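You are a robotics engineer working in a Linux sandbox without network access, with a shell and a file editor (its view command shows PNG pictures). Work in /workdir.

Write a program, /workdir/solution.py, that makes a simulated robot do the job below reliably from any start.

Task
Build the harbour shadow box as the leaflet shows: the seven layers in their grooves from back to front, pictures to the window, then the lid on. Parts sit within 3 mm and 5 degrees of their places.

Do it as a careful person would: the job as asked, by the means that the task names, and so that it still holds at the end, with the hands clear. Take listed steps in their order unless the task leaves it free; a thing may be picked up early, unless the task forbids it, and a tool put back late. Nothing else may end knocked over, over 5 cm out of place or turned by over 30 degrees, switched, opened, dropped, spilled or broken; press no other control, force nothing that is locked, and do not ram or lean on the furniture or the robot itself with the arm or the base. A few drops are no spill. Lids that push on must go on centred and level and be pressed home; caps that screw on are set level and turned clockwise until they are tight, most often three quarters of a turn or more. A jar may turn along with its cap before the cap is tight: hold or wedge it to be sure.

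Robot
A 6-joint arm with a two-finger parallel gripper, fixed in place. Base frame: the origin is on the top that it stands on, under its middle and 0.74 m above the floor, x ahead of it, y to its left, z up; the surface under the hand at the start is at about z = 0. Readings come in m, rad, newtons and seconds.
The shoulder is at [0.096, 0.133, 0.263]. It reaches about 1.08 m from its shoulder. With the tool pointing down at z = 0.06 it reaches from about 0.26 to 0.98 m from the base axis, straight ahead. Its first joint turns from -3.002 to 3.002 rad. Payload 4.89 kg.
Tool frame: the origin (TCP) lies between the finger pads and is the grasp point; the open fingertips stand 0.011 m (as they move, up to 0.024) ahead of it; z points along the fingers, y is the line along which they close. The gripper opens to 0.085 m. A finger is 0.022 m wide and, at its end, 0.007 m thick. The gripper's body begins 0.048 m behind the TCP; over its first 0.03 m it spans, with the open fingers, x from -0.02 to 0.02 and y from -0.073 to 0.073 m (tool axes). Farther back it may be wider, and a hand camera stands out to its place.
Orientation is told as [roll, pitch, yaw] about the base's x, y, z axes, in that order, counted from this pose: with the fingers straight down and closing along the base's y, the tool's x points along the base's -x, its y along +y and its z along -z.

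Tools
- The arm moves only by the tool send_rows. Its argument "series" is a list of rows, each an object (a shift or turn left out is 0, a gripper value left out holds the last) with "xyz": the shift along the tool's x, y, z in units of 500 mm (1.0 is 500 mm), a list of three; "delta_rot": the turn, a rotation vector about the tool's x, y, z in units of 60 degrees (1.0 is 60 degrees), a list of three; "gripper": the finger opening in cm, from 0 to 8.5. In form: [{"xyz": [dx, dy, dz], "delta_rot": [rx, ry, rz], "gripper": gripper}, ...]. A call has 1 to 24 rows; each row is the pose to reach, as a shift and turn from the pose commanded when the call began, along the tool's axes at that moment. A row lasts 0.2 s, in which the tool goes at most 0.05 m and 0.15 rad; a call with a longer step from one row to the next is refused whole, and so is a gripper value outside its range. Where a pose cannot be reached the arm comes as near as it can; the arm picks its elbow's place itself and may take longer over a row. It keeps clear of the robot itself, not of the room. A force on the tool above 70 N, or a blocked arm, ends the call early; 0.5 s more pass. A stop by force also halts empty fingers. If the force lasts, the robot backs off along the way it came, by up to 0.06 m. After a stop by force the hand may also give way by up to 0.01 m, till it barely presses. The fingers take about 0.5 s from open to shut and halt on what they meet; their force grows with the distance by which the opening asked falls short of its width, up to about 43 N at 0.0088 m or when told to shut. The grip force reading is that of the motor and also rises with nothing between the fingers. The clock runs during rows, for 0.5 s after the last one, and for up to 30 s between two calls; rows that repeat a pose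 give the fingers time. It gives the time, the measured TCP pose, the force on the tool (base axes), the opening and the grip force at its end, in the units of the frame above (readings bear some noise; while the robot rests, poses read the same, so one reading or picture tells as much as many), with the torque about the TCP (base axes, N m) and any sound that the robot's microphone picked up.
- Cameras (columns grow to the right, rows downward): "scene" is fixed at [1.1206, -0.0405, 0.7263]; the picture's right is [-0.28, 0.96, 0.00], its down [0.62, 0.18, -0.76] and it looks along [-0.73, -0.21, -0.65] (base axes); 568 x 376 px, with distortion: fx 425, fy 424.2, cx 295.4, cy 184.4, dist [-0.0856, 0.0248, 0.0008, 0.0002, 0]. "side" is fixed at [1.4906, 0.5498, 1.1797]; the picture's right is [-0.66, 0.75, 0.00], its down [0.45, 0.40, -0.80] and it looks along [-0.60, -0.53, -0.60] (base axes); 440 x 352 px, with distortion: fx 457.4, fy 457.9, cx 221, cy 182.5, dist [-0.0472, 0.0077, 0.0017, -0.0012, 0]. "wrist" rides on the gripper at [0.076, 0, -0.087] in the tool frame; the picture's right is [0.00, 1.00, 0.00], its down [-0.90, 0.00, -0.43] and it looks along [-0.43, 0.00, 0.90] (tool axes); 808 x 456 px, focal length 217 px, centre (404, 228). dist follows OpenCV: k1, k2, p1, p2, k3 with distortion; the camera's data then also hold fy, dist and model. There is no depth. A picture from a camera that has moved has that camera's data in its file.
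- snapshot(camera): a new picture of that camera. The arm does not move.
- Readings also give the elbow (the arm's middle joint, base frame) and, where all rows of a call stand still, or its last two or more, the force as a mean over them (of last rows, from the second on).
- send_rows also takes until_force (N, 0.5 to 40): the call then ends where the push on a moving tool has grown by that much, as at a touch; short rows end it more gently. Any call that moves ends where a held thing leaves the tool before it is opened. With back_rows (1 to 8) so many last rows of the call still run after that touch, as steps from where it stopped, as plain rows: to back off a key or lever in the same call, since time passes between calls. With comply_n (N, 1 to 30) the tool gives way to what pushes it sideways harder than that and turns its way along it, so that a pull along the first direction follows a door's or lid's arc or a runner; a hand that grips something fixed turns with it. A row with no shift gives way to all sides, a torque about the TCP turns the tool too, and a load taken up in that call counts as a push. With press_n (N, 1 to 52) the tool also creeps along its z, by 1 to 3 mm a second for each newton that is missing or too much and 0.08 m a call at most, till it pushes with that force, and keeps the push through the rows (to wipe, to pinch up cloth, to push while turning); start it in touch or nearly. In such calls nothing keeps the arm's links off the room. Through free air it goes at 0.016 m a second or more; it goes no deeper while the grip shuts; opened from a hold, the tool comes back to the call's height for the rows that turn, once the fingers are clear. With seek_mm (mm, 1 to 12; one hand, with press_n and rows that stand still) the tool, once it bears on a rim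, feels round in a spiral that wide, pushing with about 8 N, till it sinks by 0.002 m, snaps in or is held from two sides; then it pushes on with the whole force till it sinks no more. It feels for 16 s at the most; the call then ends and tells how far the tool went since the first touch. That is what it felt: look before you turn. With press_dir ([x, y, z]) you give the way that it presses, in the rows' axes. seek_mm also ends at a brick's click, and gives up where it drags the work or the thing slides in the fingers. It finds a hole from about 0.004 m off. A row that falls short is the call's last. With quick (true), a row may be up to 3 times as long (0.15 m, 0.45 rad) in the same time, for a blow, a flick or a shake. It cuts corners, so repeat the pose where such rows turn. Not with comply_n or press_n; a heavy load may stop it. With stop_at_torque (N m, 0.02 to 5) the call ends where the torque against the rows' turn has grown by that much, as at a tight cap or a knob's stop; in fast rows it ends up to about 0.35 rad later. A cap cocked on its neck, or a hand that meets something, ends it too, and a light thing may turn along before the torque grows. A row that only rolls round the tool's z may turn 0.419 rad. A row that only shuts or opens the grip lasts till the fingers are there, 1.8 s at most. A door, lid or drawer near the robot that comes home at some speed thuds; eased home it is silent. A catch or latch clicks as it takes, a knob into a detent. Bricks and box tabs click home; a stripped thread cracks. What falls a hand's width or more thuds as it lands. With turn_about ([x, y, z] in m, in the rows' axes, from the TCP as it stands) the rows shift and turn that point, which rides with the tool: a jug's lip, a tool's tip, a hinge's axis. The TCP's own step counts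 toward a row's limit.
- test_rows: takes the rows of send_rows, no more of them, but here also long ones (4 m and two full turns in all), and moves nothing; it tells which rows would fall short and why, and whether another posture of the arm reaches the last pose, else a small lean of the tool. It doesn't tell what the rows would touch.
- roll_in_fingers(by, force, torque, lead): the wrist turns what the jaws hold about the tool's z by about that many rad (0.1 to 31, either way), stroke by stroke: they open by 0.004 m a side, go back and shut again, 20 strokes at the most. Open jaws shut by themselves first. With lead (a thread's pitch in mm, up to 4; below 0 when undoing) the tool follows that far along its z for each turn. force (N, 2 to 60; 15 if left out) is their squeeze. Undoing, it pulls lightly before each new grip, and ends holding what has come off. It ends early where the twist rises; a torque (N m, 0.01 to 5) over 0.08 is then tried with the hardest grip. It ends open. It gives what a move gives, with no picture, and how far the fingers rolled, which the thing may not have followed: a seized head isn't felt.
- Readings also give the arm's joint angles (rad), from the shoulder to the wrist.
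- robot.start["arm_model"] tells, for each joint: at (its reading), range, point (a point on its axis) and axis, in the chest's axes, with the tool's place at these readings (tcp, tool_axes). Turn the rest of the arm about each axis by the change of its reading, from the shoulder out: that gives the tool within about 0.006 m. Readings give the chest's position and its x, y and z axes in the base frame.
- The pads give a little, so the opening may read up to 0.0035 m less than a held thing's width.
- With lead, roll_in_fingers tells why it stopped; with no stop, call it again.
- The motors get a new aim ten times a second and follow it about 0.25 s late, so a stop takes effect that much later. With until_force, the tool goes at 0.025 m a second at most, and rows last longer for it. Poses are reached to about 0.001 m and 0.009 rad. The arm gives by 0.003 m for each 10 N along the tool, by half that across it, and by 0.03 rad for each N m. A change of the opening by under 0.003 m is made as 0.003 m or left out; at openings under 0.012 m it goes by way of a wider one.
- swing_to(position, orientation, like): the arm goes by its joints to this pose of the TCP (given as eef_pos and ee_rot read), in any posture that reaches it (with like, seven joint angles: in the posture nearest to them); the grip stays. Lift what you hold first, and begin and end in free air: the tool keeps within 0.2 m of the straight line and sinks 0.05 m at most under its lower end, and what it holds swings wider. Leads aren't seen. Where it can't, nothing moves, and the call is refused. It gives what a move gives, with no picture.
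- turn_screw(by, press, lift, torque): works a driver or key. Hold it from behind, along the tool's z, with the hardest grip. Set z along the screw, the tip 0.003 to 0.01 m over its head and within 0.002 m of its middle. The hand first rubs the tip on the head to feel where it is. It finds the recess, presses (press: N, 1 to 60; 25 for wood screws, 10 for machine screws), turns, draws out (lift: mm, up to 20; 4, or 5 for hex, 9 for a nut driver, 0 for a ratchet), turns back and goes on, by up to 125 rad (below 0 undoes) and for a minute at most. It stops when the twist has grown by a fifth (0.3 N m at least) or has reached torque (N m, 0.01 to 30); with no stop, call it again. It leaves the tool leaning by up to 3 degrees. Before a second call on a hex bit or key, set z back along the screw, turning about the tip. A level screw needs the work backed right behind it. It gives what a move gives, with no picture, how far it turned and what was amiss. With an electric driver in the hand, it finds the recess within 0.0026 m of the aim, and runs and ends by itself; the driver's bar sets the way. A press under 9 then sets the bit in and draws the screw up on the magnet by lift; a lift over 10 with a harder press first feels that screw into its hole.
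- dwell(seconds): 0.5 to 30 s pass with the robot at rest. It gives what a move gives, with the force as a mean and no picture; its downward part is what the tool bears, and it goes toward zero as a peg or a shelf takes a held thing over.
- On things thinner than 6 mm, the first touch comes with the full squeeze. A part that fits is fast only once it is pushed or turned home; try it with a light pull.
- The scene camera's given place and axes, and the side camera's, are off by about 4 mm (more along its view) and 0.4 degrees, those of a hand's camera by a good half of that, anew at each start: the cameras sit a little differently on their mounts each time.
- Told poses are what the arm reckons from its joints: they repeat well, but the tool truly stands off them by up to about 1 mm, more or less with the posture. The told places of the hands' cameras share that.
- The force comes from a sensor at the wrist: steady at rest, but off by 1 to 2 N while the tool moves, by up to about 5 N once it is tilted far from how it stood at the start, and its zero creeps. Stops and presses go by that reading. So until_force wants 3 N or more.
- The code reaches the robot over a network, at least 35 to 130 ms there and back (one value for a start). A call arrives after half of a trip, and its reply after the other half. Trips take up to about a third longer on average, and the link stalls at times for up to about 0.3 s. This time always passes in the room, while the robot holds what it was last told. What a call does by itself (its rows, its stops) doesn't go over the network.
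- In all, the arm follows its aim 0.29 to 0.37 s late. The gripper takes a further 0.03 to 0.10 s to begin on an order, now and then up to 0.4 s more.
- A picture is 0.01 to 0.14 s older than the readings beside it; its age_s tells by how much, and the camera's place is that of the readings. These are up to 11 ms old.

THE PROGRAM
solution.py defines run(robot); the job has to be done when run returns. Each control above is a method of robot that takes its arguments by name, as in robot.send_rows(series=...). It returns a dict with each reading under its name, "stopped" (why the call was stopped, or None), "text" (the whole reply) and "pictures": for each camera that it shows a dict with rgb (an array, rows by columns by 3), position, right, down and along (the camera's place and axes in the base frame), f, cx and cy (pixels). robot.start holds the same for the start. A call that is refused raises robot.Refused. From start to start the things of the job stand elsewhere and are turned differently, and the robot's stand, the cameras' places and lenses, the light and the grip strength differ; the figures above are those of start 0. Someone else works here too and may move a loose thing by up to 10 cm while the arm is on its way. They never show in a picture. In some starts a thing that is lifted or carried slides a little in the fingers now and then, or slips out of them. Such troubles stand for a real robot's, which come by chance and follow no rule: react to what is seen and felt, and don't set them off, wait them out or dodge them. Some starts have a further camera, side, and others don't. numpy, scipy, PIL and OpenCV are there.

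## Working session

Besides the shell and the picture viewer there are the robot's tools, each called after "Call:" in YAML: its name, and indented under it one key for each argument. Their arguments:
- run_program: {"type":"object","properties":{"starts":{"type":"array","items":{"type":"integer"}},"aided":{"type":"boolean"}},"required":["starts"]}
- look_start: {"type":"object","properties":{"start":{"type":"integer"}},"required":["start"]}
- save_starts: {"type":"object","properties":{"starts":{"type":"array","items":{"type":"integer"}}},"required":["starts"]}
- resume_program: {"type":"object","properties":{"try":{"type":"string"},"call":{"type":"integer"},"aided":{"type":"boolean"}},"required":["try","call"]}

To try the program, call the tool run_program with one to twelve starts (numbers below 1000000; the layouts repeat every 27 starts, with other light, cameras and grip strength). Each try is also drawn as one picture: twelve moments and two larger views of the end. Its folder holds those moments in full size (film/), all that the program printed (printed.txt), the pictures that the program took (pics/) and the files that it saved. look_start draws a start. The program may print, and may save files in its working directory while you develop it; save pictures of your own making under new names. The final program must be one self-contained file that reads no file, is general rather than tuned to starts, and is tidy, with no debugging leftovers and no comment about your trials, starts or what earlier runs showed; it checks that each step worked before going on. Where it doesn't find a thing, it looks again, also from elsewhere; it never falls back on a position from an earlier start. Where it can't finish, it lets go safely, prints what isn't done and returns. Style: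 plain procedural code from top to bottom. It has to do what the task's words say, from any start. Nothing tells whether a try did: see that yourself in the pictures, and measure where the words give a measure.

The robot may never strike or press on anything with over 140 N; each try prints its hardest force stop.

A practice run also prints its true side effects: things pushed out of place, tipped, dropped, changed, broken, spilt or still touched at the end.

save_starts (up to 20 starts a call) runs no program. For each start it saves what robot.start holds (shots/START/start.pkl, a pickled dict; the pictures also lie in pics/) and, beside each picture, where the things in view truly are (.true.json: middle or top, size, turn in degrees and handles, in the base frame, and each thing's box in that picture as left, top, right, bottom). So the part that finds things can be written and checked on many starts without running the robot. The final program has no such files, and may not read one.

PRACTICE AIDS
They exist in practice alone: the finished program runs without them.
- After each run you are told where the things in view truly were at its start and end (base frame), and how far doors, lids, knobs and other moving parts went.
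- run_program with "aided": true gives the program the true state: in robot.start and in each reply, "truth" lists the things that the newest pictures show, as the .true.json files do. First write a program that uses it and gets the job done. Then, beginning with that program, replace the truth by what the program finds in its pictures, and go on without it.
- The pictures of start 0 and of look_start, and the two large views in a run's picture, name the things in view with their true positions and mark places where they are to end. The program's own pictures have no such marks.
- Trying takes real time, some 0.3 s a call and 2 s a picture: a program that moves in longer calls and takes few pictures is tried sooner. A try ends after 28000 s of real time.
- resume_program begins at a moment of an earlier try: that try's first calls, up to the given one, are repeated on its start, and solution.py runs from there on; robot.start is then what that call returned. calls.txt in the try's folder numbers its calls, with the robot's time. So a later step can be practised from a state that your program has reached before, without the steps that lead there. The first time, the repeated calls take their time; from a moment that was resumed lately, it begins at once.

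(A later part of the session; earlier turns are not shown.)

```bash
cd /workdir && sed -n 1,420p solution.py
```

```text
"""Builds the harbour shadow box: seven layers into their grooves, back to front, then the lid.

Lengths are in metres, angles in radians. A pose is a pair (position, axes as columns).
A layer's axes are: along its width, out of its picture, up. The case's are: along its
length, out of its window, up, from the middle of its rim. The lid's start at its top face.
"""
from functools import partial
from itertools import product
from math import cos, sin
from types import SimpleNamespace

import cv2
import numpy as np
from scipy.optimize import least_squares, linear_sum_assignment
from scipy.spatial.transform import Rotation

# The layers in the leaflet's order, each with its paint as a share of the case's wood (R, G, B).
PAINTS = {
    "sun": (0.74, 0.73, 0.57),
    "cloud": (0.90, 0.99, 1.18),
    "cliff": (0.51, 0.55, 0.70),
    "boat": (0.28, 0.61, 0.74),
    "whale": (0.28, 0.46, 0.86),
    "surf": (0.41, 0.38, 0.76),
    "kelp": (0.33, 0.63, 0.54),
}
# The straight edges of each layer's opening that have room for a finger beside them: both ends (along the width, up), in mm.
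OPENING_EDGES = {
    "sun": [],
    "cloud": [(-65, -4, -65, 20), (-20, 42, 8, 42), (65, 26, 65, -4)],
    "cliff": [(-35, 42, 65, 42), (65, 42, 65, -20)],
    "boat": [(-65, -18, -65, 42), (-65, 42, 65, 42), (65, 42, 65, 0)],
    "whale": [(-65, -26, -65, 42), (-65, 42, 65, 42), (65, 42, 65, -26)],
    "surf": [(-65, -26, -65, 42), (-65, 42, 65, 42), (65, 42, 65, -26)],
    "kelp": [(-65, 15, -65, 42), (-65, 42, 65, 42), (65, 42, 65, 15)],
}
BARE_BACK = (0.51, 0.50, 0.50)

LAYER_WIDTH, LAYER_HEIGHT, LAYER_THICKNESS = 0.152, 0.114, 0.002
CASE_LENGTH, CASE_DEPTH, CASE_HEIGHT = 0.1772, 0.1110, 0.138
OPENING_LENGTH, OPENING_DEPTH = 0.1532, 0.0952
GROOVE_PITCH = 0.013
SEATED_TOP = -0.008              # a seated layer's top edge, from the rim
LID_TOP, LID_PLUG = 0.012, 0.006  # from the lid's underside
KNOB_HEIGHT = 0.024
MAT_HALF, MAT_THICKNESS = np.array([0.325, 0.155]), 0.009
STAND_SIZE = np.array([0.166, 0.016, 0.016])
LEAFLET_WIDTH, LEAFLET_HEIGHT, LEAFLET_SLOPE = 0.42, 0.297, 1.04

FINGERTIPS = 0.024               # ahead of the TCP with the fingers nearly shut
GRIP_DEPTH = 0.019               # of the fingertips below a layer's top edge
HAND_IN_PICTURE = np.array([(340, 240), (315, 290), (260, 298), (85, 456),
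                            (723, 456), (548, 298), (493, 290), (468, 240)])
# The hand with its fingers ajar, in the tool's axes: points on the fingers, and balls (x, y, z, radius) for the rest.
AJAR = 0.024
FINGER_POINTS = np.array([(x, side * y, z) for side in (1, -1) for x in (-0.011, 0, 0.011)
                          for y, z in ((0.004, 0.024), (0.012, 0.024), (0.019, 0.024), (0.02, 0.018),
                                       (0.004, 0.012), (0.012, 0.012), (0.021, 0.012), (0.023, 0.004))])
HAND_BALLS = np.array([(x, side * y, z, radius) for side in (1, -1) for x in (-0.005, 0.005)
                       for y, z, radius in ((0.033, -0.012, 0.012), (0.042, -0.036, 0.014), (0.052, -0.062, 0.016))]
                      + [(0, 0, -z, 0.04) for z in (0.09, 0.125, 0.16, 0.2, 0.25)]
                      + [(0, 0, -0.04, 0.021), (-0.038, 0, -0.088, 0.022), (0.055, 0, -0.11, 0.01), (0.083, 0, -0.097, 0.022)])
BASE_PLATE = (np.array([0.0, 0.0, 0.086]), np.eye(3), np.array([0.152, 0.217, 0.018]))   # the robot's own

CLEAR_HEIGHT = 0.21              # of the TCP, with empty fingers above everything on the mat
LOOK_HEIGHT = 0.33
TURNING_HEIGHT = 0.26            # of a held layer's middle, at which it can be turned any way
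ELBOW_LIMIT = -0.06              # its least x
ENTRY_SWING = 0.26               # a layer's yaw as it dips into the opening
LID_SWINGS = (0, -0.5, 0.5, -1, 1, -1.5, 1.5, -2.1, 2.1, -2.6, 2.6, 3.1)
LID_LEANS = (0.44, 0.55, 0.65, 0.3, 0.15, 0, -0.3, 0.85, 1.05)   # of the tool; the first keep the wrist off the robot's own base
LID_OPENING = 0.045              # of the fingers round the knob

UP = np.array([0.0, 0.0, 1.0])
ORIGIN = np.zeros(3), np.eye(3)
FLIPS = np.array([np.diag(signs) for signs in ((1, 1, 1), (1, -1, -1), (-1, 1, -1), (-1, -1, 1))], float)
SMALL_STEPS = np.array([(0.006, 0, 0, 0, 0, 0), (0, 0.004, 0, 0, 0, 0), (0, 0, 0.006, 0, 0, 0), (0, 0.004, 0.006, 0, 0, 0),
                        (0, -0.004, 0.006, 0, 0, 0), (0, 0.003, 0, 0.06, 0, 0), (0, -0.003, 0, 0.06, 0, 0)])
FINGERS_DOWN = np.diag([-1.0, 1.0, -1.0])


class GiveUp(Exception):
    """The job cannot be taken any further."""


# ---------------------------------------------------------------- geometry

def turn(vector):
    return Rotation.from_rotvec(vector).as_matrix()


def turn_between(start, end):
    return Rotation.from_matrix(end @ start.T).as_rotvec()


def unit(vector):
    return vector / np.maximum(np.linalg.norm(vector, axis=-1, keepdims=True), 1e-12)


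def yaw_of(axes):
    return np.arctan2(axes[1, 0], axes[0, 0])


def placed(pose, points):
    return pose[0] + np.asarray(points, float) @ pose[1].T


def chained(first, second):
    """A pose that is given in the axes of the first, in the axes that the first is given in."""
    return placed(first, second[0]), first[1] @ second[1]


def inverse(pose):
    return -pose[0] @ pose[1], pose[1].T


def raised(pose, height):
    return pose[0] + UP * height, pose[1]


def at_height(pose, height):
    return raised(pose, height - pose[0][2])


def tool_axes(yaw, lean=0.0):
    return turn(UP * yaw) @ turn([0, lean, 0]) @ FINGERS_DOWN


def nudged(pose, change):
    """The pose shifted along and turned about its own axes."""
    return pose[0] + pose[1] @ change[:3], pose[1] @ turn(change[3:6])


def rectangle(length, depth):
    """The four sides of a level rectangle, as pairs of ends."""
    corners = np.array([[-1, -1, 0], [1, -1, 0], [1, 1, 0], [-1, 1, 0]]) * [length / 2, depth / 2, 0]
    return np.stack([corners, np.roll(corners, -1, axis=0)], axis=1)


def spread(lines, count, margin=0.04):
    """Evenly spaced points on each line."""
    share = np.linspace(margin, 1 - margin, count)[:, None]
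    return lines[..., :1, :] * (1 - share) + lines[..., 1:, :] * share


def case_box(case):
    return case[0] - UP * CASE_HEIGHT / 2, case[1], np.array([CASE_LENGTH, CASE_DEPTH, CASE_HEIGHT]) / 2


def layer_box(layer, thickness=LAYER_THICKNESS):
    return *layer, np.array([LAYER_WIDTH, thickness, LAYER_HEIGHT]) / 2


def gap_to(points, box):
    """How far each point lies outside the box (middle, axes, half sizes); negative inside."""
    beyond = np.abs((points - box[0]) @ box[1]) - box[2]
    return np.linalg.norm(np.maximum(beyond, 0), axis=-1) + np.minimum(beyond.max(axis=-1), 0)


def hidden(eye, points, box):
    """Whether the box (middle, axes, half sizes) lies between the eye and each point."""
    middle, axes, half = box
    start = (eye - middle) @ axes
    step = (points - eye) @ axes + 1e-9
    low, high = (-half - start) / step, (half - start) / step
    enter, leave = np.minimum(low, high).max(-1), np.maximum(low, high).min(-1)
    return (enter < leave) & (enter < 0.98) & (leave > 0)


RIM_LINES = np.concatenate([rectangle(CASE_LENGTH, CASE_DEPTH), rectangle(OPENING_LENGTH, OPENING_DEPTH)])
LID_LINES = rectangle(CASE_LENGTH, CASE_DEPTH)
LEAFLET_LINES = rectangle(LEAFLET_WIDTH, LEAFLET_HEIGHT)
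LAYER_LINES = rectangle(LAYER_WIDTH, LAYER_HEIGHT)[:, :, [0, 2, 1]]      # bottom, side, top, side
LAYER_OUTWARD = unit(LAYER_LINES.mean(axis=1))


def layer_edges(name=None):
    """The straight edges of a layer, or of the lid taken as one, the outline first, and the way in which each cut face looks."""
    inner = np.insert(np.reshape(OPENING_EDGES.get(name, []), (-1, 2, 2)) / 1000, 1, 0, axis=2)
    lines = np.concatenate([LID_LINES[:, :, [0, 2, 1]] if name == "lid" else LAYER_LINES, inner])
    return lines, np.cross([0, 1, 0], unit(lines[:, 1] - lines[:, 0]))


# ---------------------------------------------------------------- pictures

def slopes_of(image):
    """The products xx, xy and yy of the image's slopes, summed over its colours."""
    soft = cv2.GaussianBlur(image.astype(np.float32), (0, 0), 0.7)
    across = cv2.Sobel(soft, cv2.CV_32F, 1, 0, scale=1 / 8)
    down = cv2.Sobel(soft, cv2.CV_32F, 0, 1, scale=1 / 8)
    return np.dstack([(across * across).sum(2), (across * down).sum(2), (down * down).sum(2)])


def make_view(picture, on_hand, mount):
    """A picture with its camera's pose, its slopes and the part of it that the hand leaves free."""
    rgb = np.ascontiguousarray(picture["rgb"], np.uint8)
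    free = np.ones(rgb.shape[:2], np.uint8)
    if on_hand:
        cv2.fillPoly(free, [HAND_IN_PICTURE.astype(np.int32)], 0)
    free[:2] = free[-2:] = free[:, :2] = free[:, -2:] = 0
    told = np.array(picture["position"], float), np.stack([picture[k] for k in ("right", "down", "along")], axis=1)
    return SimpleNamespace(rgb=rgb, slopes=slopes_of(rgb), free=free, told=told,
                           pose=nudged(told, mount) if on_hand else told,
                           focal=np.array([picture["f"], picture.get("fy", picture["f"])]),
                           centre=np.array([picture["cx"], picture["cy"]]) - 0.5, dist=picture.get("dist"))


def project(view, points, pose=None):
    eye, axes = pose or view.pose
    local = (points - eye) @ axes
    flat = local[..., :2] / np.maximum(local[..., 2:], 1e-4)
    if view.dist is not None:
        k1, k2, p1, p2, k3 = view.dist
        x, y = np.moveaxis(np.clip(flat, -1.2, 1.2), -1, 0)
        r2 = x * x + y * y
        gain = 1 + r2 * (k1 + r2 * (k2 + r2 * k3))
        flat = np.stack([x * gain + 2 * p1 * x * y + p2 * (r2 + 2 * x * x),
                         y * gain + 2 * p2 * x * y + p1 * (r2 + 2 * y * y)], axis=-1)
    return view.centre + view.focal * flat


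def read(image, pixels):
    """The image's values at any array of pixel places; zero outside it."""
    flat = np.clip(pixels.reshape(-1, 2), -9, 9999).astype(np.float32)
    padded = np.pad(flat, ((0, 512 - len(flat) % 512), (0, 0))).reshape(-1, 512, 2)
    values = cv2.remap(image, padded, None, cv2.INTER_LINEAR).astype(np.float32)
    return values.reshape((-1,) + image.shape[2:])[:len(flat)].reshape(pixels.shape[:-1] + image.shape[2:])


def in_sight(view, points, boxes=()):
    seen = read(view.free, project(view, points)) > 0
    for box in boxes:
        seen &= ~hidden(view.pose[0], points, box)
    return seen


def slope_along(slopes, x, y):
    return np.sqrt(np.maximum(slopes[..., 0] * x * x + 2 * slopes[..., 1] * x * y + slopes[..., 2] * y * y, 0))


def edge_strength(slopes, along):
    """From 0 to 1: how clearly an edge runs in this direction of the picture."""
    x, y = along[..., 0], along[..., 1]
    contrast = slope_along(slopes, y, -x) - 1.5 * slope_along(slopes, x, y)
    contrast = np.maximum(contrast - 1, 0)
    return contrast / (contrast + 8)


def plane_grid(middle, half_size, height, cell):
    steps = np.arange(-half_size, half_size, cell)
    x, y = np.meshgrid(middle[0] + steps, middle[1] + steps)
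    return np.stack([x, y, np.full_like(x, height)], axis=-1)


def is_green(colours, over_red=1.06):
    red, green, blue = np.moveaxis(colours, -1, 0)
    return (green > over_red * red + 2) & (blue > 0.93 * red) & (green > 0.85 * blue) & (green < 1.4 * blue)


def is_blue(colours):
    red, green, blue = np.moveaxis(colours, -1, 0)
    return (blue > 1.3 * red + 5) & (blue > 1.3 * green + 5)


def sweep_plane(views, middle, half_size, height, lines, count, boxes=()):
    """Level poses at this height at which the views agree best on edges along the given lines."""
    cell = 0.002
    grid = plane_grid(middle, half_size, height, cell).astype(np.float32)
    maps = []
    for view in views:
        pixels = project(view, grid).astype(np.float32)
        seen = in_sight(view, grid, boxes) & (unit(view.pose[0] - grid)[..., 2] > 0.5)
        slopes = read(cv2.GaussianBlur(view.slopes, (0, 0), 0.8), pixels[seen])
        maps.append((seen, slopes, np.gradient(pixels, axis=1)[seen], np.gradient(pixels, axis=0)[seen]))
    votes = sum(seen.astype(np.float32) for seen, *_ in maps)
    crosswise = (np.abs(lines[:, 0, 1] - lines[:, 1, 1]) > 1e-6).astype(int)
    reach = int(np.linalg.norm(lines, axis=-1).max() / cell) + 2
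    best, best_angle = np.zeros_like(votes), np.zeros_like(votes)
    for first in np.radians(np.arange(0, 90, 1.5)):
        angles = float(first), float(first) + np.pi / 2
        strengths = np.zeros((2,) + votes.shape, np.float32)
        for strength, angle in zip(strengths, angles):
            for seen, slopes, per_x, per_y in maps:
                strength[seen] += np.sqrt(edge_strength(slopes, unit(per_x * cos(angle) + per_y * sin(angle))))
        strengths = (strengths / (votes + 0.3)) ** 2 * (votes > 1)
        for k, angle in enumerate(angles):
            score = 0
            for across in set(crosswise):
                spots = spread(lines[crosswise == across], 120, 0).reshape(-1, 3) @ turn(UP * angle).T
                kernel = np.zeros((2 * reach + 1, 2 * reach + 1), np.float32)
                np.add.at(kernel, tuple(np.rint(spots[:, 1::-1].T / cell).astype(int) + reach), 1 / (120 * len(lines)))
                score = score + cv2.filter2D(strengths[k ^ across], -1, kernel, borderType=cv2.BORDER_CONSTANT)
            best_angle[score > best] = angle
            best = np.maximum(best, score)
    found = []
    for _ in range(count):
        at = np.unravel_index(best.argmax(), best.shape)
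        pose = grid[at].astype(float), turn(UP * best_angle[at])
        found.append(pose)
        near = np.abs(placed(inverse(pose), grid))
        best[(near[..., 0] < 0.04) & (near[..., 1] < 0.008)] = 0
    return found


def softened(views, width):
    return [SimpleNamespace(**{**vars(view), "slopes": cv2.GaussianBlur(view.slopes, (0, 0), width)}) for view in views]


def outline_score(views, lines, boxes=(), count=12):
    """From 0 to 1, for each flat outline: how well those views that don't see it edge-on show edges along it."""
    points = spread(lines, count)
    normal = unit(np.cross(lines[:, 0, 1] - lines[:, 0, 0], lines[:, 1, 1] - lines[:, 1, 0]))
    total = in_view = 0
    for view in views:
        facing = np.abs((unit(view.pose[0] - lines[:, 0, 0]) * normal).sum(axis=1))
        pixels, seen = project(view, points), in_sight(view, points, boxes) * np.minimum(facing / 0.35, 1)[:, None, None]
        strength = edge_strength(read(view.slopes, pixels), unit(pixels[..., -1:, :] - pixels[..., :1, :]))
        total, in_view = total + (strength * seen).sum(axis=(-1, -2)), in_view + seen.sum(axis=(-1, -2))
    return total / np.maximum(in_view, 3 * count)


def find_edge_points(view, lines, twins, reach, boxes):
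    """For points along each line, the pixel nearby at which the picture has that edge.

    A twin is a second edge that runs beside its line, like the two borders of a layer's cut face.
    """
    points = spread(lines, 24)
    pixels, beside = project(view, points), project(view, spread(twins, 24))
    along = np.broadcast_to(unit(pixels[:, -1:] - pixels[:, :1]), pixels.shape)
    normal = along[..., ::-1] * [1, -1]
    offsets = np.arange(-reach, reach + 0.01, 0.25)
    probes = offsets[:, None] * normal[:, :, None]
    seen = in_sight(view, points, boxes)
    strength = sum(weight * edge_strength(read(view.slopes, at[:, :, None] + probes), along[:, :, None])
                   for weight, at in ((0.6, pixels), (0.4, beside))) * seen[..., None]
    shared = cv2.blur(strength.transpose(1, 0, 2).reshape(24, -1), (1, 7)).reshape(24, len(lines), -1)
    strength = np.sqrt(strength * shared.transpose(1, 0, 2)) * (1 - 0.25 * (offsets / reach) ** 2)
    peak = np.clip(strength.argmax(-1), 1, len(offsets) - 2)
    before, top, after = (np.take_along_axis(strength, peak[..., None] + k, -1)[..., 0] for k in (-1, 0, 1))
    good = (top > 0.12) & (top >= before) & (top >= after)
    shift = offsets[peak] + 0.125 * (after - before) / np.maximum(2 * top - before - after, 1e-6)
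    return np.nonzero(good)[0], (pixels + shift[..., None] * normal)[good], seen.sum()


def line_misses(view, lines, index, pixels, pose=None):
    ends = project(view, lines, pose)[index]
    return ((pixels - ends[:, 0]) * unit(ends[:, 1] - ends[:, 0])[:, ::-1] * [1, -1]).sum(-1)


def fit_pose(views, pose, model, slack, reaches, boxes=()):
    """Fits a thing's edges to the views. Gives its pose and the share of its edges that was seen there.

    model(pose, eye) gives the lines and their twins in the thing's own axes; slack is how far
    each of the six coordinates is expected to be off.
    """
    slack = np.asarray(slack, float)
    change = np.zeros(6)
    for reach in reaches:
        now = nudged(pose, change * slack)
        shapes = [model(now, view.pose[0]) for view in views]
        found = [find_edge_points(view, placed(now, lines), placed(now, twins), reach, boxes)
                 for view, (lines, twins) in zip(views, shapes)]

        def misses(change):
            trial = nudged(pose, change * slack)
            return np.concatenate([line_misses(view, placed(trial, lines), index, pixels)
                                   for view, (lines, _), (index, pixels, _) in zip(views, shapes, found)] + [change])

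        fit = least_squares(misses, change, loss="cauchy", f_scale=max(0.4, reach / 5), max_nfev=15)
        change = fit.x
    return nudged(pose, change * slack), (np.abs(fit.fun[:-6]) < 0.8).sum() / max(sum(f[2] for f in found), 30)


def rim_model(pose, eye):
    return RIM_LINES, RIM_LINES


def lid_model(pose, eye):
    """The lid's outline as seen from the eye, and the border of its top face."""
    shows = ((placed(inverse(pose), eye) - LID_LINES[:, 0]) * LID_LINES.mean(axis=1)).sum(-1) > 0
    return LID_LINES - shows[:, None, None] * UP * (LID_TOP - LID_PLUG), LID_LINES


def layer_model(pose, eye, name=None):
    """A layer's edges as seen from the eye, and the other border of those cut faces that show."""
    lines, outward = layer_edges(name)
    local = (eye - pose[0]) @ pose[1]
    near = np.array([0, np.copysign(LAYER_THICKNESS / 2, local[1]), 0])
    shows = ((local - lines[:, 0]) * outward).sum(-1) > 0
    return lines + np.where(shows, -1, 1)[:, None, None] * near, lines + near


def standing_model(pose, eye):
    """As layer_model, without the foot that a stand hides."""
    foot = [-1, -1, 0.025 - LAYER_HEIGHT / 2]
    return tuple(np.maximum(lines[1:], foot) for lines in layer_model(pose, eye))


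def best_shift(view, lines, axes, most=0.012, cell=0.0007):
    """The small shift within a plane that lays the lines best over the view's edges."""
    shifts = plane_grid((0, 0), most, 0.0, cell).reshape(-1, 3) @ axes.T
    pixels = project(view, spread(lines, 16) + shifts[:, None, None])
    along = unit(pixels[:, :, -1:] - pixels[:, :, :1])
    strength = edge_strength(read(view.slopes, pixels), along) * read(view.free, pixels)
    return shifts[strength.sum(axis=(1, 2)).argmax()]


def calibrate(views, case):
    """Fits the hand camera's error on its mount together with the case's pose."""
    slack = np.array([0.003] * 3 + [0.005] * 3 + [0.01, 0.01, 0.01, 1e-6, 1e-6, 0.05])
    change = np.zeros(12)
    for reach in (3, 2.5, 1.5, 1.5):
        found = []
        for view in views:
            lines = placed(nudged(case, (change * slack)[6:]), RIM_LINES)
            if reach > 2:
                lines = lines + best_shift(view, lines, case[1])
            found.append(find_edge_points(view, lines, lines, reach, ()))

        def misses(change):
```

```bash
cd /workdir && sed -n 420,800p solution.py
```

```text
        def misses(change):
            mount, shift = np.split(change * slack, 2)
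            lines = placed(nudged(case, shift), RIM_LINES)
            return np.concatenate([line_misses(view, lines, index, pixels, nudged(view.told, mount))
                                   for view, (index, pixels, _) in zip(views, found)] + [change])

        fit = least_squares(misses, change, loss="soft_l1", f_scale=reach / 4, max_nfev=40)
        change = fit.x
        for view in views:
            view.pose = nudged(view.told, (change * slack)[:6])
    share = (np.abs(fit.fun[:-12]) < 0.8).sum() / max(sum(f[2] for f in found), 30)
    return (change * slack)[:6], nudged(case, (change * slack)[6:]), share


def colours_at(views, points, boxes=()):
    return np.concatenate([read(view.rgb, project(view, points))[in_sight(view, points, boxes)] for view in views])


# ---------------------------------------------------------------- the arm

def tool_pose(job):
    return (np.array(job.reply["eef_pos"], float),
            Rotation.from_euler("xyz", job.reply["ee_rot"]).as_matrix() @ FINGERS_DOWN)


def rows_for(job, poses, grip=None):
    position, axes = job.aim
    rows, last = [], np.zeros(3)
    for place, turned in poses:
        short_way = turn_between(axes, turned) @ axes
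        last = min(short_way, short_way - 2 * np.pi * unit(short_way), key=lambda way: np.linalg.norm(way - last))
        rows.append({"xyz": list((place - position) @ axes / 0.5), "delta_rot": list(last / (np.pi / 3))})
    return rows if grip is None else [dict(row, gripper=100 * grip) for row in rows]


def move(job, *path, grip=None, step=0.04, turn_step=0.13, rests=0, **options):
    """Takes the tool through the poses. Gives None, or what ended it early: "touch", "slip" or "reach"."""
    poses, last = [], job.aim
    for pose in path:
        shift, rotation = pose[0] - last[0], turn_between(last[1], pose[1])
        count = int(max(np.linalg.norm(shift) / step, np.linalg.norm(rotation) / turn_step)) + 1
        poses += [(last[0] + shift * k / count, turn(rotation * k / count) @ last[1]) for k in range(1, count + 1)]
        last = pose
    poses += [last] * rests
    for first in range(0, len(poses), 24):
        part = poses[first:first + 24]
        job.reply = job.robot.send_rows(series=rows_for(job, part, grip), **options)
        position, axes = tool_pose(job)
        if job.reply["stopped"] or "out of reach" in job.reply["text"]:
            job.aim = position, axes
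            return "reach" if not job.reply["stopped"] else "slip" if "left the tool" in job.reply["stopped"] else "touch"
        job.aim = part[-1]
    if path and not options:
        job.aim = (last[0] + 0.3 * (position - last[0]), turn(0.2 * turn_between(last[1], axes)) @ last[1])
    return None


def set_grip(job, opening):
    move(job, grip=opening, rests=3)
    return job.reply["gripper_width"]


def in_reach(job, *poses):
    try:
        return "fall short" not in job.robot.test_rows(series=rows_for(job, poses))["text"]
    except job.robot.Refused:
        return False


def joint_places(job, pose):
    """Where the arm's joints would be with the tool at this pose, from the shoulder to the wrist."""
    model = {key: np.array(value) for key, value in job.robot.start["arm_model"].items()}

    def forward(angles):
        frame, places = (np.array(job.robot.start["chest position"]), np.array(job.robot.start["chest axes"]).T), []
        for point, rotation in zip(model["point"], turn(model["axis"] * (angles - model["at"])[:, None])):
            places.append(placed(frame, point))
            frame = chained(frame, (point - rotation @ point, rotation))
        return np.array(places), chained(frame, (model["tcp"], model["tool_axes"].T))

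    def misses(angles):
        position, axes = forward(angles)[1]
        return np.concatenate([position - pose[0], 0.2 * (axes - pose[1]).ravel(), 0.002 * (angles - model["at"])])

    return forward(least_squares(misses, model["at"], ftol=1e-3, xtol=1e-3).x)[0]


def elbow_is_clear(job, pose):
    """Whether the elbow stays over the robot's own base, and so off whatever stands behind it."""
    return joint_places(job, pose)[3, 0] > ELBOW_LIMIT


def wrist_yaw(axes):
    """The tool's yaw, counted within the range that the wrist can turn through."""
    turned = axes @ FINGERS_DOWN
    return (np.arctan2(turned[1, 0] - turned[0, 1], turned[0, 0] + turned[1, 1]) + 4.0) % (2 * np.pi) - 4.0


def way_to(job, pose, height):
    """Up to the height, across, and down to the pose."""
    start, end = (at_height(p, max(p[0][2], height)) for p in (job.aim, pose))
    path = [start, end, pose]
    swing = wrist_yaw(end[1]) - wrist_yaw(start[1])
    if abs(swing) > 2.5:
        path.insert(1, ((start[0] + end[0]) / 2, tool_axes(wrist_yaw(start[1]) + swing / 2)))
    return [p for p, before in zip(path, [job.aim] + path)
            if np.linalg.norm(p[0] - before[0]) > 1e-4 or np.linalg.norm(turn_between(before[1], p[1])) > 1e-3]


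def snapshot(job, camera="wrist"):
    return make_view(job.robot.snapshot(camera=camera)["pictures"][camera], camera == "wrist", job.mount)


def look_from(job, position, axes):
    move(job, *way_to(job, (position, axes), CLEAR_HEIGHT), rests=1)
    return SimpleNamespace(**vars(snapshot(job)), tool=(position, axes))


# ---------------------------------------------------------------- finding the things

def find_mat(views, leeway=0.03):
    """The pose of the green patch that comes nearest to the mat's size, or None."""
    grid = plane_grid((0.3, 0), 0.9, MAT_THICKNESS, 0.005)
    seen = [in_sight(view, grid, [BASE_PLATE]) & (unit(view.pose[0] - grid)[..., 2] > 0.35) for view in views]
    colours = [read(cv2.blur(view.rgb, (3, 3)), project(view, grid)) for view in views]
    mat, least_miss = None, leeway
    for over_red, votes in product((1.2, 1.12, 1.05), (0.55, 0.4, 0.25)):
        green = sum(is_green(colour, over_red) & there for colour, there in zip(colours, seen))
        mask = cv2.morphologyEx((green > votes * sum(seen)).astype(np.uint8), cv2.MORPH_OPEN, np.ones((3, 3)))
        count, labels = cv2.connectedComponents(cv2.morphologyEx(mask, cv2.MORPH_CLOSE, np.ones((21, 21))))
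        for spots in (grid[(labels == label) & (mask > 0)] for label in range(1, count)):
            middle, size, angle = cv2.minAreaRect(spots[:, :2].astype(np.float32))
            miss = np.abs(np.sort(size)[::-1] / 2 - MAT_HALF).sum()
            if miss < least_miss:
                yaw = (np.radians(angle + 90 * (size[1] > size[0])) + np.pi / 2) % np.pi - np.pi / 2
                mat, least_miss = (np.array([*middle, MAT_THICKNESS]), turn(UP * yaw)), miss
    return mat


def look_over(job, pose, along, across, height):
    """Views from a grid of places over the pose, row by row; near the robot, from farther out and leaning in."""
    views = []
    for spot in placed(pose, [(x, y, 0) for k, x in enumerate(along) for y in across[::(-1) ** k]]):
        tool = at_height((spot, tool_axes(yaw_of(pose[1]))), height)
        for outward in np.arange(0.03, 0.3, 0.03):
            if elbow_is_clear(job, tool):
                views.append(look_from(job, *tool))
                break
            tool = at_height((spot + [outward, 0, 0], tool_axes(yaw_of(pose[1]), 0.35)), height)
    return views


def window_side(views, case):
    """Positive where the mat shows through the case's front wall, negative where through its back wall."""
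    shares = []
    for side in (1, -1):
        wall = np.array([[x, side * OPENING_DEPTH / 2, -z] for x in np.linspace(-0.05, 0.05, 11)
                         for z in np.linspace(0.035, 0.095, 11)])
        green = []
        for view in views:
            eye = placed(inverse(case), view.pose[0])
            at_rim = wall + (eye - wall) * wall[:, 2:] / (wall[:, 2:] - eye[2])
            inside = (np.abs(at_rim[:, :2]) < [OPENING_LENGTH / 2 - 0.008, OPENING_DEPTH / 2 - 0.006]).all(axis=1)
            if inside.any():
                green += list(is_green(colours_at([view], placed(case, wall[inside]))))
        shares.append(np.mean(green) if green else 0.0)
    return shares[0] - shares[1]


def find_case(job):
    """Finds the mat and the case on it, and uses the case's rim to calibrate the hand camera."""
    fixed = [camera for camera in ("scene", "side") if camera in job.robot.start["pictures"]]
    views = []
    for attempt in range(3):
        overview = [snapshot(job, camera) for camera in fixed[attempt:attempt + 1]] or views or [snapshot(job)]
        mat = find_mat(overview, 0.15)
        if mat is None:
            views += look_over(job, (np.zeros(3), np.eye(3)), (0.45, 0.7), (-0.35, 0, 0.35), 0.42)
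            mat = find_mat(views, 0.15)
        if mat is None:
            continue
        fresh = look_over(job, mat, (-0.08, 0.14 + 0.05 * attempt), (-0.08, 0.1), LOOK_HEIGHT + 0.02 * attempt)
        views += fresh
        guesses = sweep_plane(fresh, mat[0], 0.36, MAT_THICKNESS + CASE_HEIGHT, RIM_LINES, 3, [BASE_PLATE])
        case, share = max((fit_pose(fresh, guess, rim_model, [0.01, 0.01, 0.01, 1e-5, 1e-5, 0.05], (4, 2.5, 1.5))
                           for guess in guesses), key=lambda fit: fit[1])
        if share < 0.6:
            continue
        yaw = (yaw_of(case[1]) + np.pi / 2) % np.pi - np.pi / 2
        for swing, lean, back, height in ((-np.pi / 2, 0, 0.06, 0.24), (0, 0, 0.04, 0.26),
                                          (np.pi / 2, 0, 0.06, 0.24), (0, 0.45, 0.06, 0.23)):
            spot = case[0] + turn(UP * (yaw + swing)) @ [back, 0, 0]
            fresh.append(look_from(job, *at_height((spot, tool_axes(yaw + swing, lean)), height)))
        mount, case, share = calibrate(fresh, case)
        if share < 0.8:
            continue
        job.mount, job.mat = mount, find_mat(fresh + overview) or mat
        views = survey(job)
        job.mat = find_mat(views) or job.mat
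        side = window_side(fresh + views, case)
        if abs(side) > 0.15:
            job.case = case if side > 0 else (case[0], case[1] @ turn(UP * np.pi))
            job.wood = np.median(colours_at(fresh, placed(case, spread(RIM_LINES[:4] + RIM_LINES[4:], 20) / 2)), axis=0)
            return views
    raise GiveUp("the case was not found")


def case_has_shifted(job, view):
    """Checks the case's place in the view, and finds it anew if it isn't there."""
    case, share = fit_pose([view], job.case, rim_model, [0.002, 0.002, 1e-5, 1e-5, 1e-5, 0.01], (4, 2, 1.5))
    if share > 0.7 and np.linalg.norm(case[0] - job.case[0]) < 0.002:
        return False
    job.searches += 1
    if job.searches > 6:
        raise GiveUp("the case does not stay in its place")
    axes = job.case[1] @ turn(UP * np.pi * (job.case[1][0, 0] < 0))
    views = look_over(job, (job.case[0], axes), (0.03, 0.1), (-0.06, 0.06), 0.31)
    guesses = [guess for lift in (0, 0.008)
               for guess in sweep_plane(views, job.case[0], 0.22, job.case[0][2] + lift, RIM_LINES, 2)]
    case, share = max((fit_pose(views, guess, rim_model, [0.005, 0.005, 0.005, 0.03, 0.03, 0.03], (4, 2.5, 1.5))
                       for guess in guesses), key=lambda fit: fit[1])
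    if share < 0.5:
        raise GiveUp("the case was lost from sight")
    job.case = case[0], case[1] @ turn(UP * np.pi * (case[1][:, 0] @ job.case[1][:, 0] < 0))
    return True


def survey(job, shift=0.0):
    """Views of the whole mat from above."""
    along, across = np.array([[-0.125, 0.06, 0.255], [-0.175, 0, 0.215]]) + shift
    return look_over(job, job.mat, along, across, LOOK_HEIGHT)


def obstacles(job):
    return [BASE_PLATE, case_box(job.case)]


def colour_gap(colour, paint, by_brightness=0.45):
    """How unlike two colours are, going mostly by their hue."""
    ratio = np.log(np.maximum(colour, 0.02) / paint)
    return np.hypot(np.linalg.norm(ratio - ratio.mean()), by_brightness * ratio.mean())


def face_colours(job, views, layer, bars=LAYER_LINES[2:3], boxes=()):
    """The colours of the front and back of a layer's bars, as a share of the case's wood; None for an unseen side."""
    colours = []
    spots = np.concatenate([spread(bars - inset * unit(bars.mean(axis=1, keepdims=True)), 25, 0.1) for inset in (0.005, 0.007)])
    for side in (1, -1):
        points = placed(layer, spots.reshape(-1, 3) + [0, side * LAYER_THICKNESS / 2, 0])
        facing = [view for view in views if side * unit(view.pose[0] - points.mean(axis=0)) @ layer[1][:, 1] > 0.22]
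        samples = colours_at(facing, points, boxes or obstacles(job)) if facing else []
        colours.append((np.median(samples, axis=0) + 0.5) / job.wood if len(samples) > 15 else None)
    return colours


def paint_gap(front, back, name):
    return (0.5 if front is None else colour_gap(front, PAINTS[name])) + \
           (0.15 if back is None else 0.5 * colour_gap(back, BARE_BACK))


def find_standing_layers(job, views, names):
    """Poses of those of the named layers that the views show upright on the mat."""
    top = job.case[0][2] - CASE_HEIGHT + LAYER_HEIGHT
    fits = []
    for guess in sweep_plane(views, job.mat[0], MAT_HALF[0] + 0.08, top, rectangle(LAYER_WIDTH, 0)[:1], 28, obstacles(job)):
        if (np.abs(placed(inverse(job.mat), guess[0])[:2]) < MAT_HALF + 0.03).all():
            fits.append(fit_pose(views, raised(guess, -LAYER_HEIGHT / 2), standing_model,
                                 [0.01, 0.004, 0.0005, 0.03, 0.002, 0.03], (6, 3, 1.5), obstacles(job)))
    layers, costs = [], []
    for pose, share in sorted(fits, key=lambda fit: -fit[1]):
        if share > 0.55 and all(np.linalg.norm(pose[0] - other[0][0]) > 0.025 for other in layers):
            front, back = face_colours(job, views, pose)
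            layers.append((pose, (pose[0], pose[1] @ turn(UP * np.pi))))
            costs.append([[paint_gap(*sides, name) + 0.5 * (1 - share) for sides in ((front, back), (back, front))]
                          for name in names])
    if not layers:
        return {}
    costs = np.array(costs)
    pairs = zip(*linear_sum_assignment(np.minimum(costs.min(axis=2), 0.6)))
    return {names[n]: layers[k][costs[k, n].argmin()] for k, n in pairs if costs[k, n].min() < 0.6}


def looks_like_lid(views, lid, boxes):
    """Whether the views show a blue knob on a face that isn't blue."""
    facing = [view for view in views if placed(inverse(lid), view.pose[0])[2] > KNOB_HEIGHT]
    if not facing:
        return False
    knob = plane_grid((0, 0), 0.005, 0.75 * KNOB_HEIGHT, 0.003).reshape(-1, 3)
    face = spread(np.vstack([0.45 * LID_LINES, 0.7 * LID_LINES]), 10).reshape(-1, 3)
    on_knob, on_face = (is_blue(colours_at(facing, placed(lid, points), boxes)) for points in (knob, face))
    return on_knob.sum() > 0.7 * len(on_knob) and on_face.sum() < 0.1 * len(on_face)


def find_lid(job, views, guesses=()):
    """The lid's pose, or None. Besides any guesses it tries level poses under whatever could be its blue knob."""
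    boxes = obstacles(job)
    knobs = []
    for height in np.arange(0.03, 0.19, 0.01):
        grid = plane_grid(job.mat[0], MAT_HALF[0] + 0.14, height, 0.005)
        seen = [in_sight(view, grid, boxes) for view in views]
        blue = sum(is_blue(read(view.rgb, project(view, grid))) & there for view, there in zip(views, seen))
        share = (blue / (sum(seen) + 0.7)) ** 2
        score = cv2.blur(share, (4, 4)) - 2 * cv2.blur(share, (15, 15))
        peaks = (score > 0.15) & (score == cv2.dilate(score, np.ones((9, 9))))
        knobs += zip(score[peaks], grid[peaks])
    tried, guesses, soft = [], list(guesses), softened(views, 1.5)
    for _, knob in sorted(knobs, key=lambda knob: -knob[0]):
        if len(tried) < 5 and all(np.linalg.norm(knob - other) > 0.025 for other in tried):
            tried.append(knob)
            for drop in (0.01, 0.017, 0.024):
                poses = [(knob - UP * drop, turn(UP * yaw)) for yaw in np.arange(0, np.pi, 0.04)]
                guesses.append(poses[outline_score(soft, np.array([placed(pose, LID_LINES) for pose in poses]), boxes).argmax()])
    fits = [fit_pose(views, guess, lid_model, [0.006] * 3 + [0.1] * 3, (7, 4, 2.5, 1.5), boxes) for guess in guesses]
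    fits = [(lid, share) for lid, share in fits if share > 0.7 and looks_like_lid(views, lid, boxes)]
    return max(fits, key=lambda fit: fit[1])[0] if fits else None


def find_leaflet(job, views):
    """The pose of the sheet that leans beside the mat."""
    feet = [chained(job.mat, (np.array([x, side * (MAT_HALF[1] + gap), 0]),
                              turn(UP * np.pi * (side < 0)) @ turn([LEAFLET_SLOPE, 0, 0])))
            for side in (1, -1) for x in np.arange(-0.15, 0.15, 0.004) for gap in np.arange(0.004, 0.06, 0.004)]
    guesses = [(placed(foot, [0, LEAFLET_HEIGHT / 2, 0]), foot[1]) for foot in feet]
    scores = outline_score(softened(views, 1.5), np.array([placed(guess, LEAFLET_LINES) for guess in guesses]), obstacles(job))
    return fit_pose(views, guesses[scores.argmax()], lambda pose, eye: (LEAFLET_LINES, LEAFLET_LINES),
                    [0.01, 0.01, 0.01, 0.03, 0.03, 0.03], (6, 3, 1.5), obstacles(job))[0]


def calibrate_scene(job):
    """The scene camera's pose, fitted to the edges of the things that the hand camera has found."""
    def model(pose, eye):
        parts = [[placed(home, lines) for lines in standing_model(home, eye)] for home in job.homes.values()]
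        parts += [[placed(job.case, RIM_LINES)] * 2, [placed(job.leaflet, LEAFLET_LINES)] * 2]
        return [placed(inverse(job.case), np.concatenate(lines)) for lines in zip(*parts)]

    view = snapshot(job, "scene")
    shift = best_shift(view, placed(job.case, model(job.case, view.pose[0])[0]), view.pose[1], 0.03)
    seen, _ = fit_pose([view], (job.case[0] + shift, job.case[1]), model, [0.003] * 3 + [0.005] * 3, (3, 2, 1.5, 1.5))
    return chained(chained(job.case, inverse(seen)), view.pose)


def find_parts(job, views):
    """Finds the other things, and keeps the views to tell later what has changed."""
    for attempt in (1, 2, 3):
        job.layers = find_standing_layers(job, views, list(PAINTS))
        if len(job.layers) == len(PAINTS):
            break
        views = survey(job, 0.015 * attempt)
    job.homes = dict(job.layers)
    job.lid = job.lid_home = find_lid(job, views)
    job.leaflet = find_leaflet(job, views)
    job.scene_pose = calibrate_scene(job)
    job.first_views = [SimpleNamespace(**{**vars(view), "slopes": None}) for view in views]


def covered(view, pose, corners):
    """The pixels that lie within the outline of these corners of a thing."""
    outline = cv2.convexHull(np.clip(project(view, placed(pose, corners)), -9999, 9999).astype(np.int32))
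    return cv2.dilate(cv2.fillConvexPoly(np.zeros_like(view.free), outline, 1), np.ones((5, 5))) > 0


def changed_by_work(job, name, view):
    """The pixels that show the places from which layers were taken, or the layers that are in their grooves."""
    front = np.vstack([RIM_LINES[6] - UP * 0.015, RIM_LINES[6] - UP * (CASE_HEIGHT - 0.015)])
    inside = covered(view, job.case, RIM_LINES[4:, 0])
    if placed(inverse(job.case), view.pose[0])[1] > 0:
        inside |= covered(view, job.case, front)
    masks = [covered(view, home, 1.04 * LAYER_LINES[:, 0])
             for other, home in job.homes.items() if other == name or other not in job.todo]
    masks += [covered(view, job.lid_home, 1.04 * LID_LINES[:, 0])] if name == "lid" and job.lid_home else []
    masks += [covered(view, seat, np.vstack([LAYER_LINES[:, 0], LAYER_LINES[:, 0] - [0, GROOVE_PITCH, 0]])) & inside
              for seat in seated_layers(job)]
    return np.any(masks + [view.free == 0], axis=0)


def changes_in(job, name, view, first):
    """For each pixel of a view: whether it can be compared with the first view from there, and how new it is."""
    rows, columns = np.indices(view.free.shape)
    rays = np.dstack([(np.dstack([columns, rows]) - view.centre) / view.focal, np.ones(rows.shape)])
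    pixels = project(first, placed(view.pose, 0.35 * rays))
    before, now = (np.log(cv2.GaussianBlur(rgb, (0, 0), 0.7) + 12)
```

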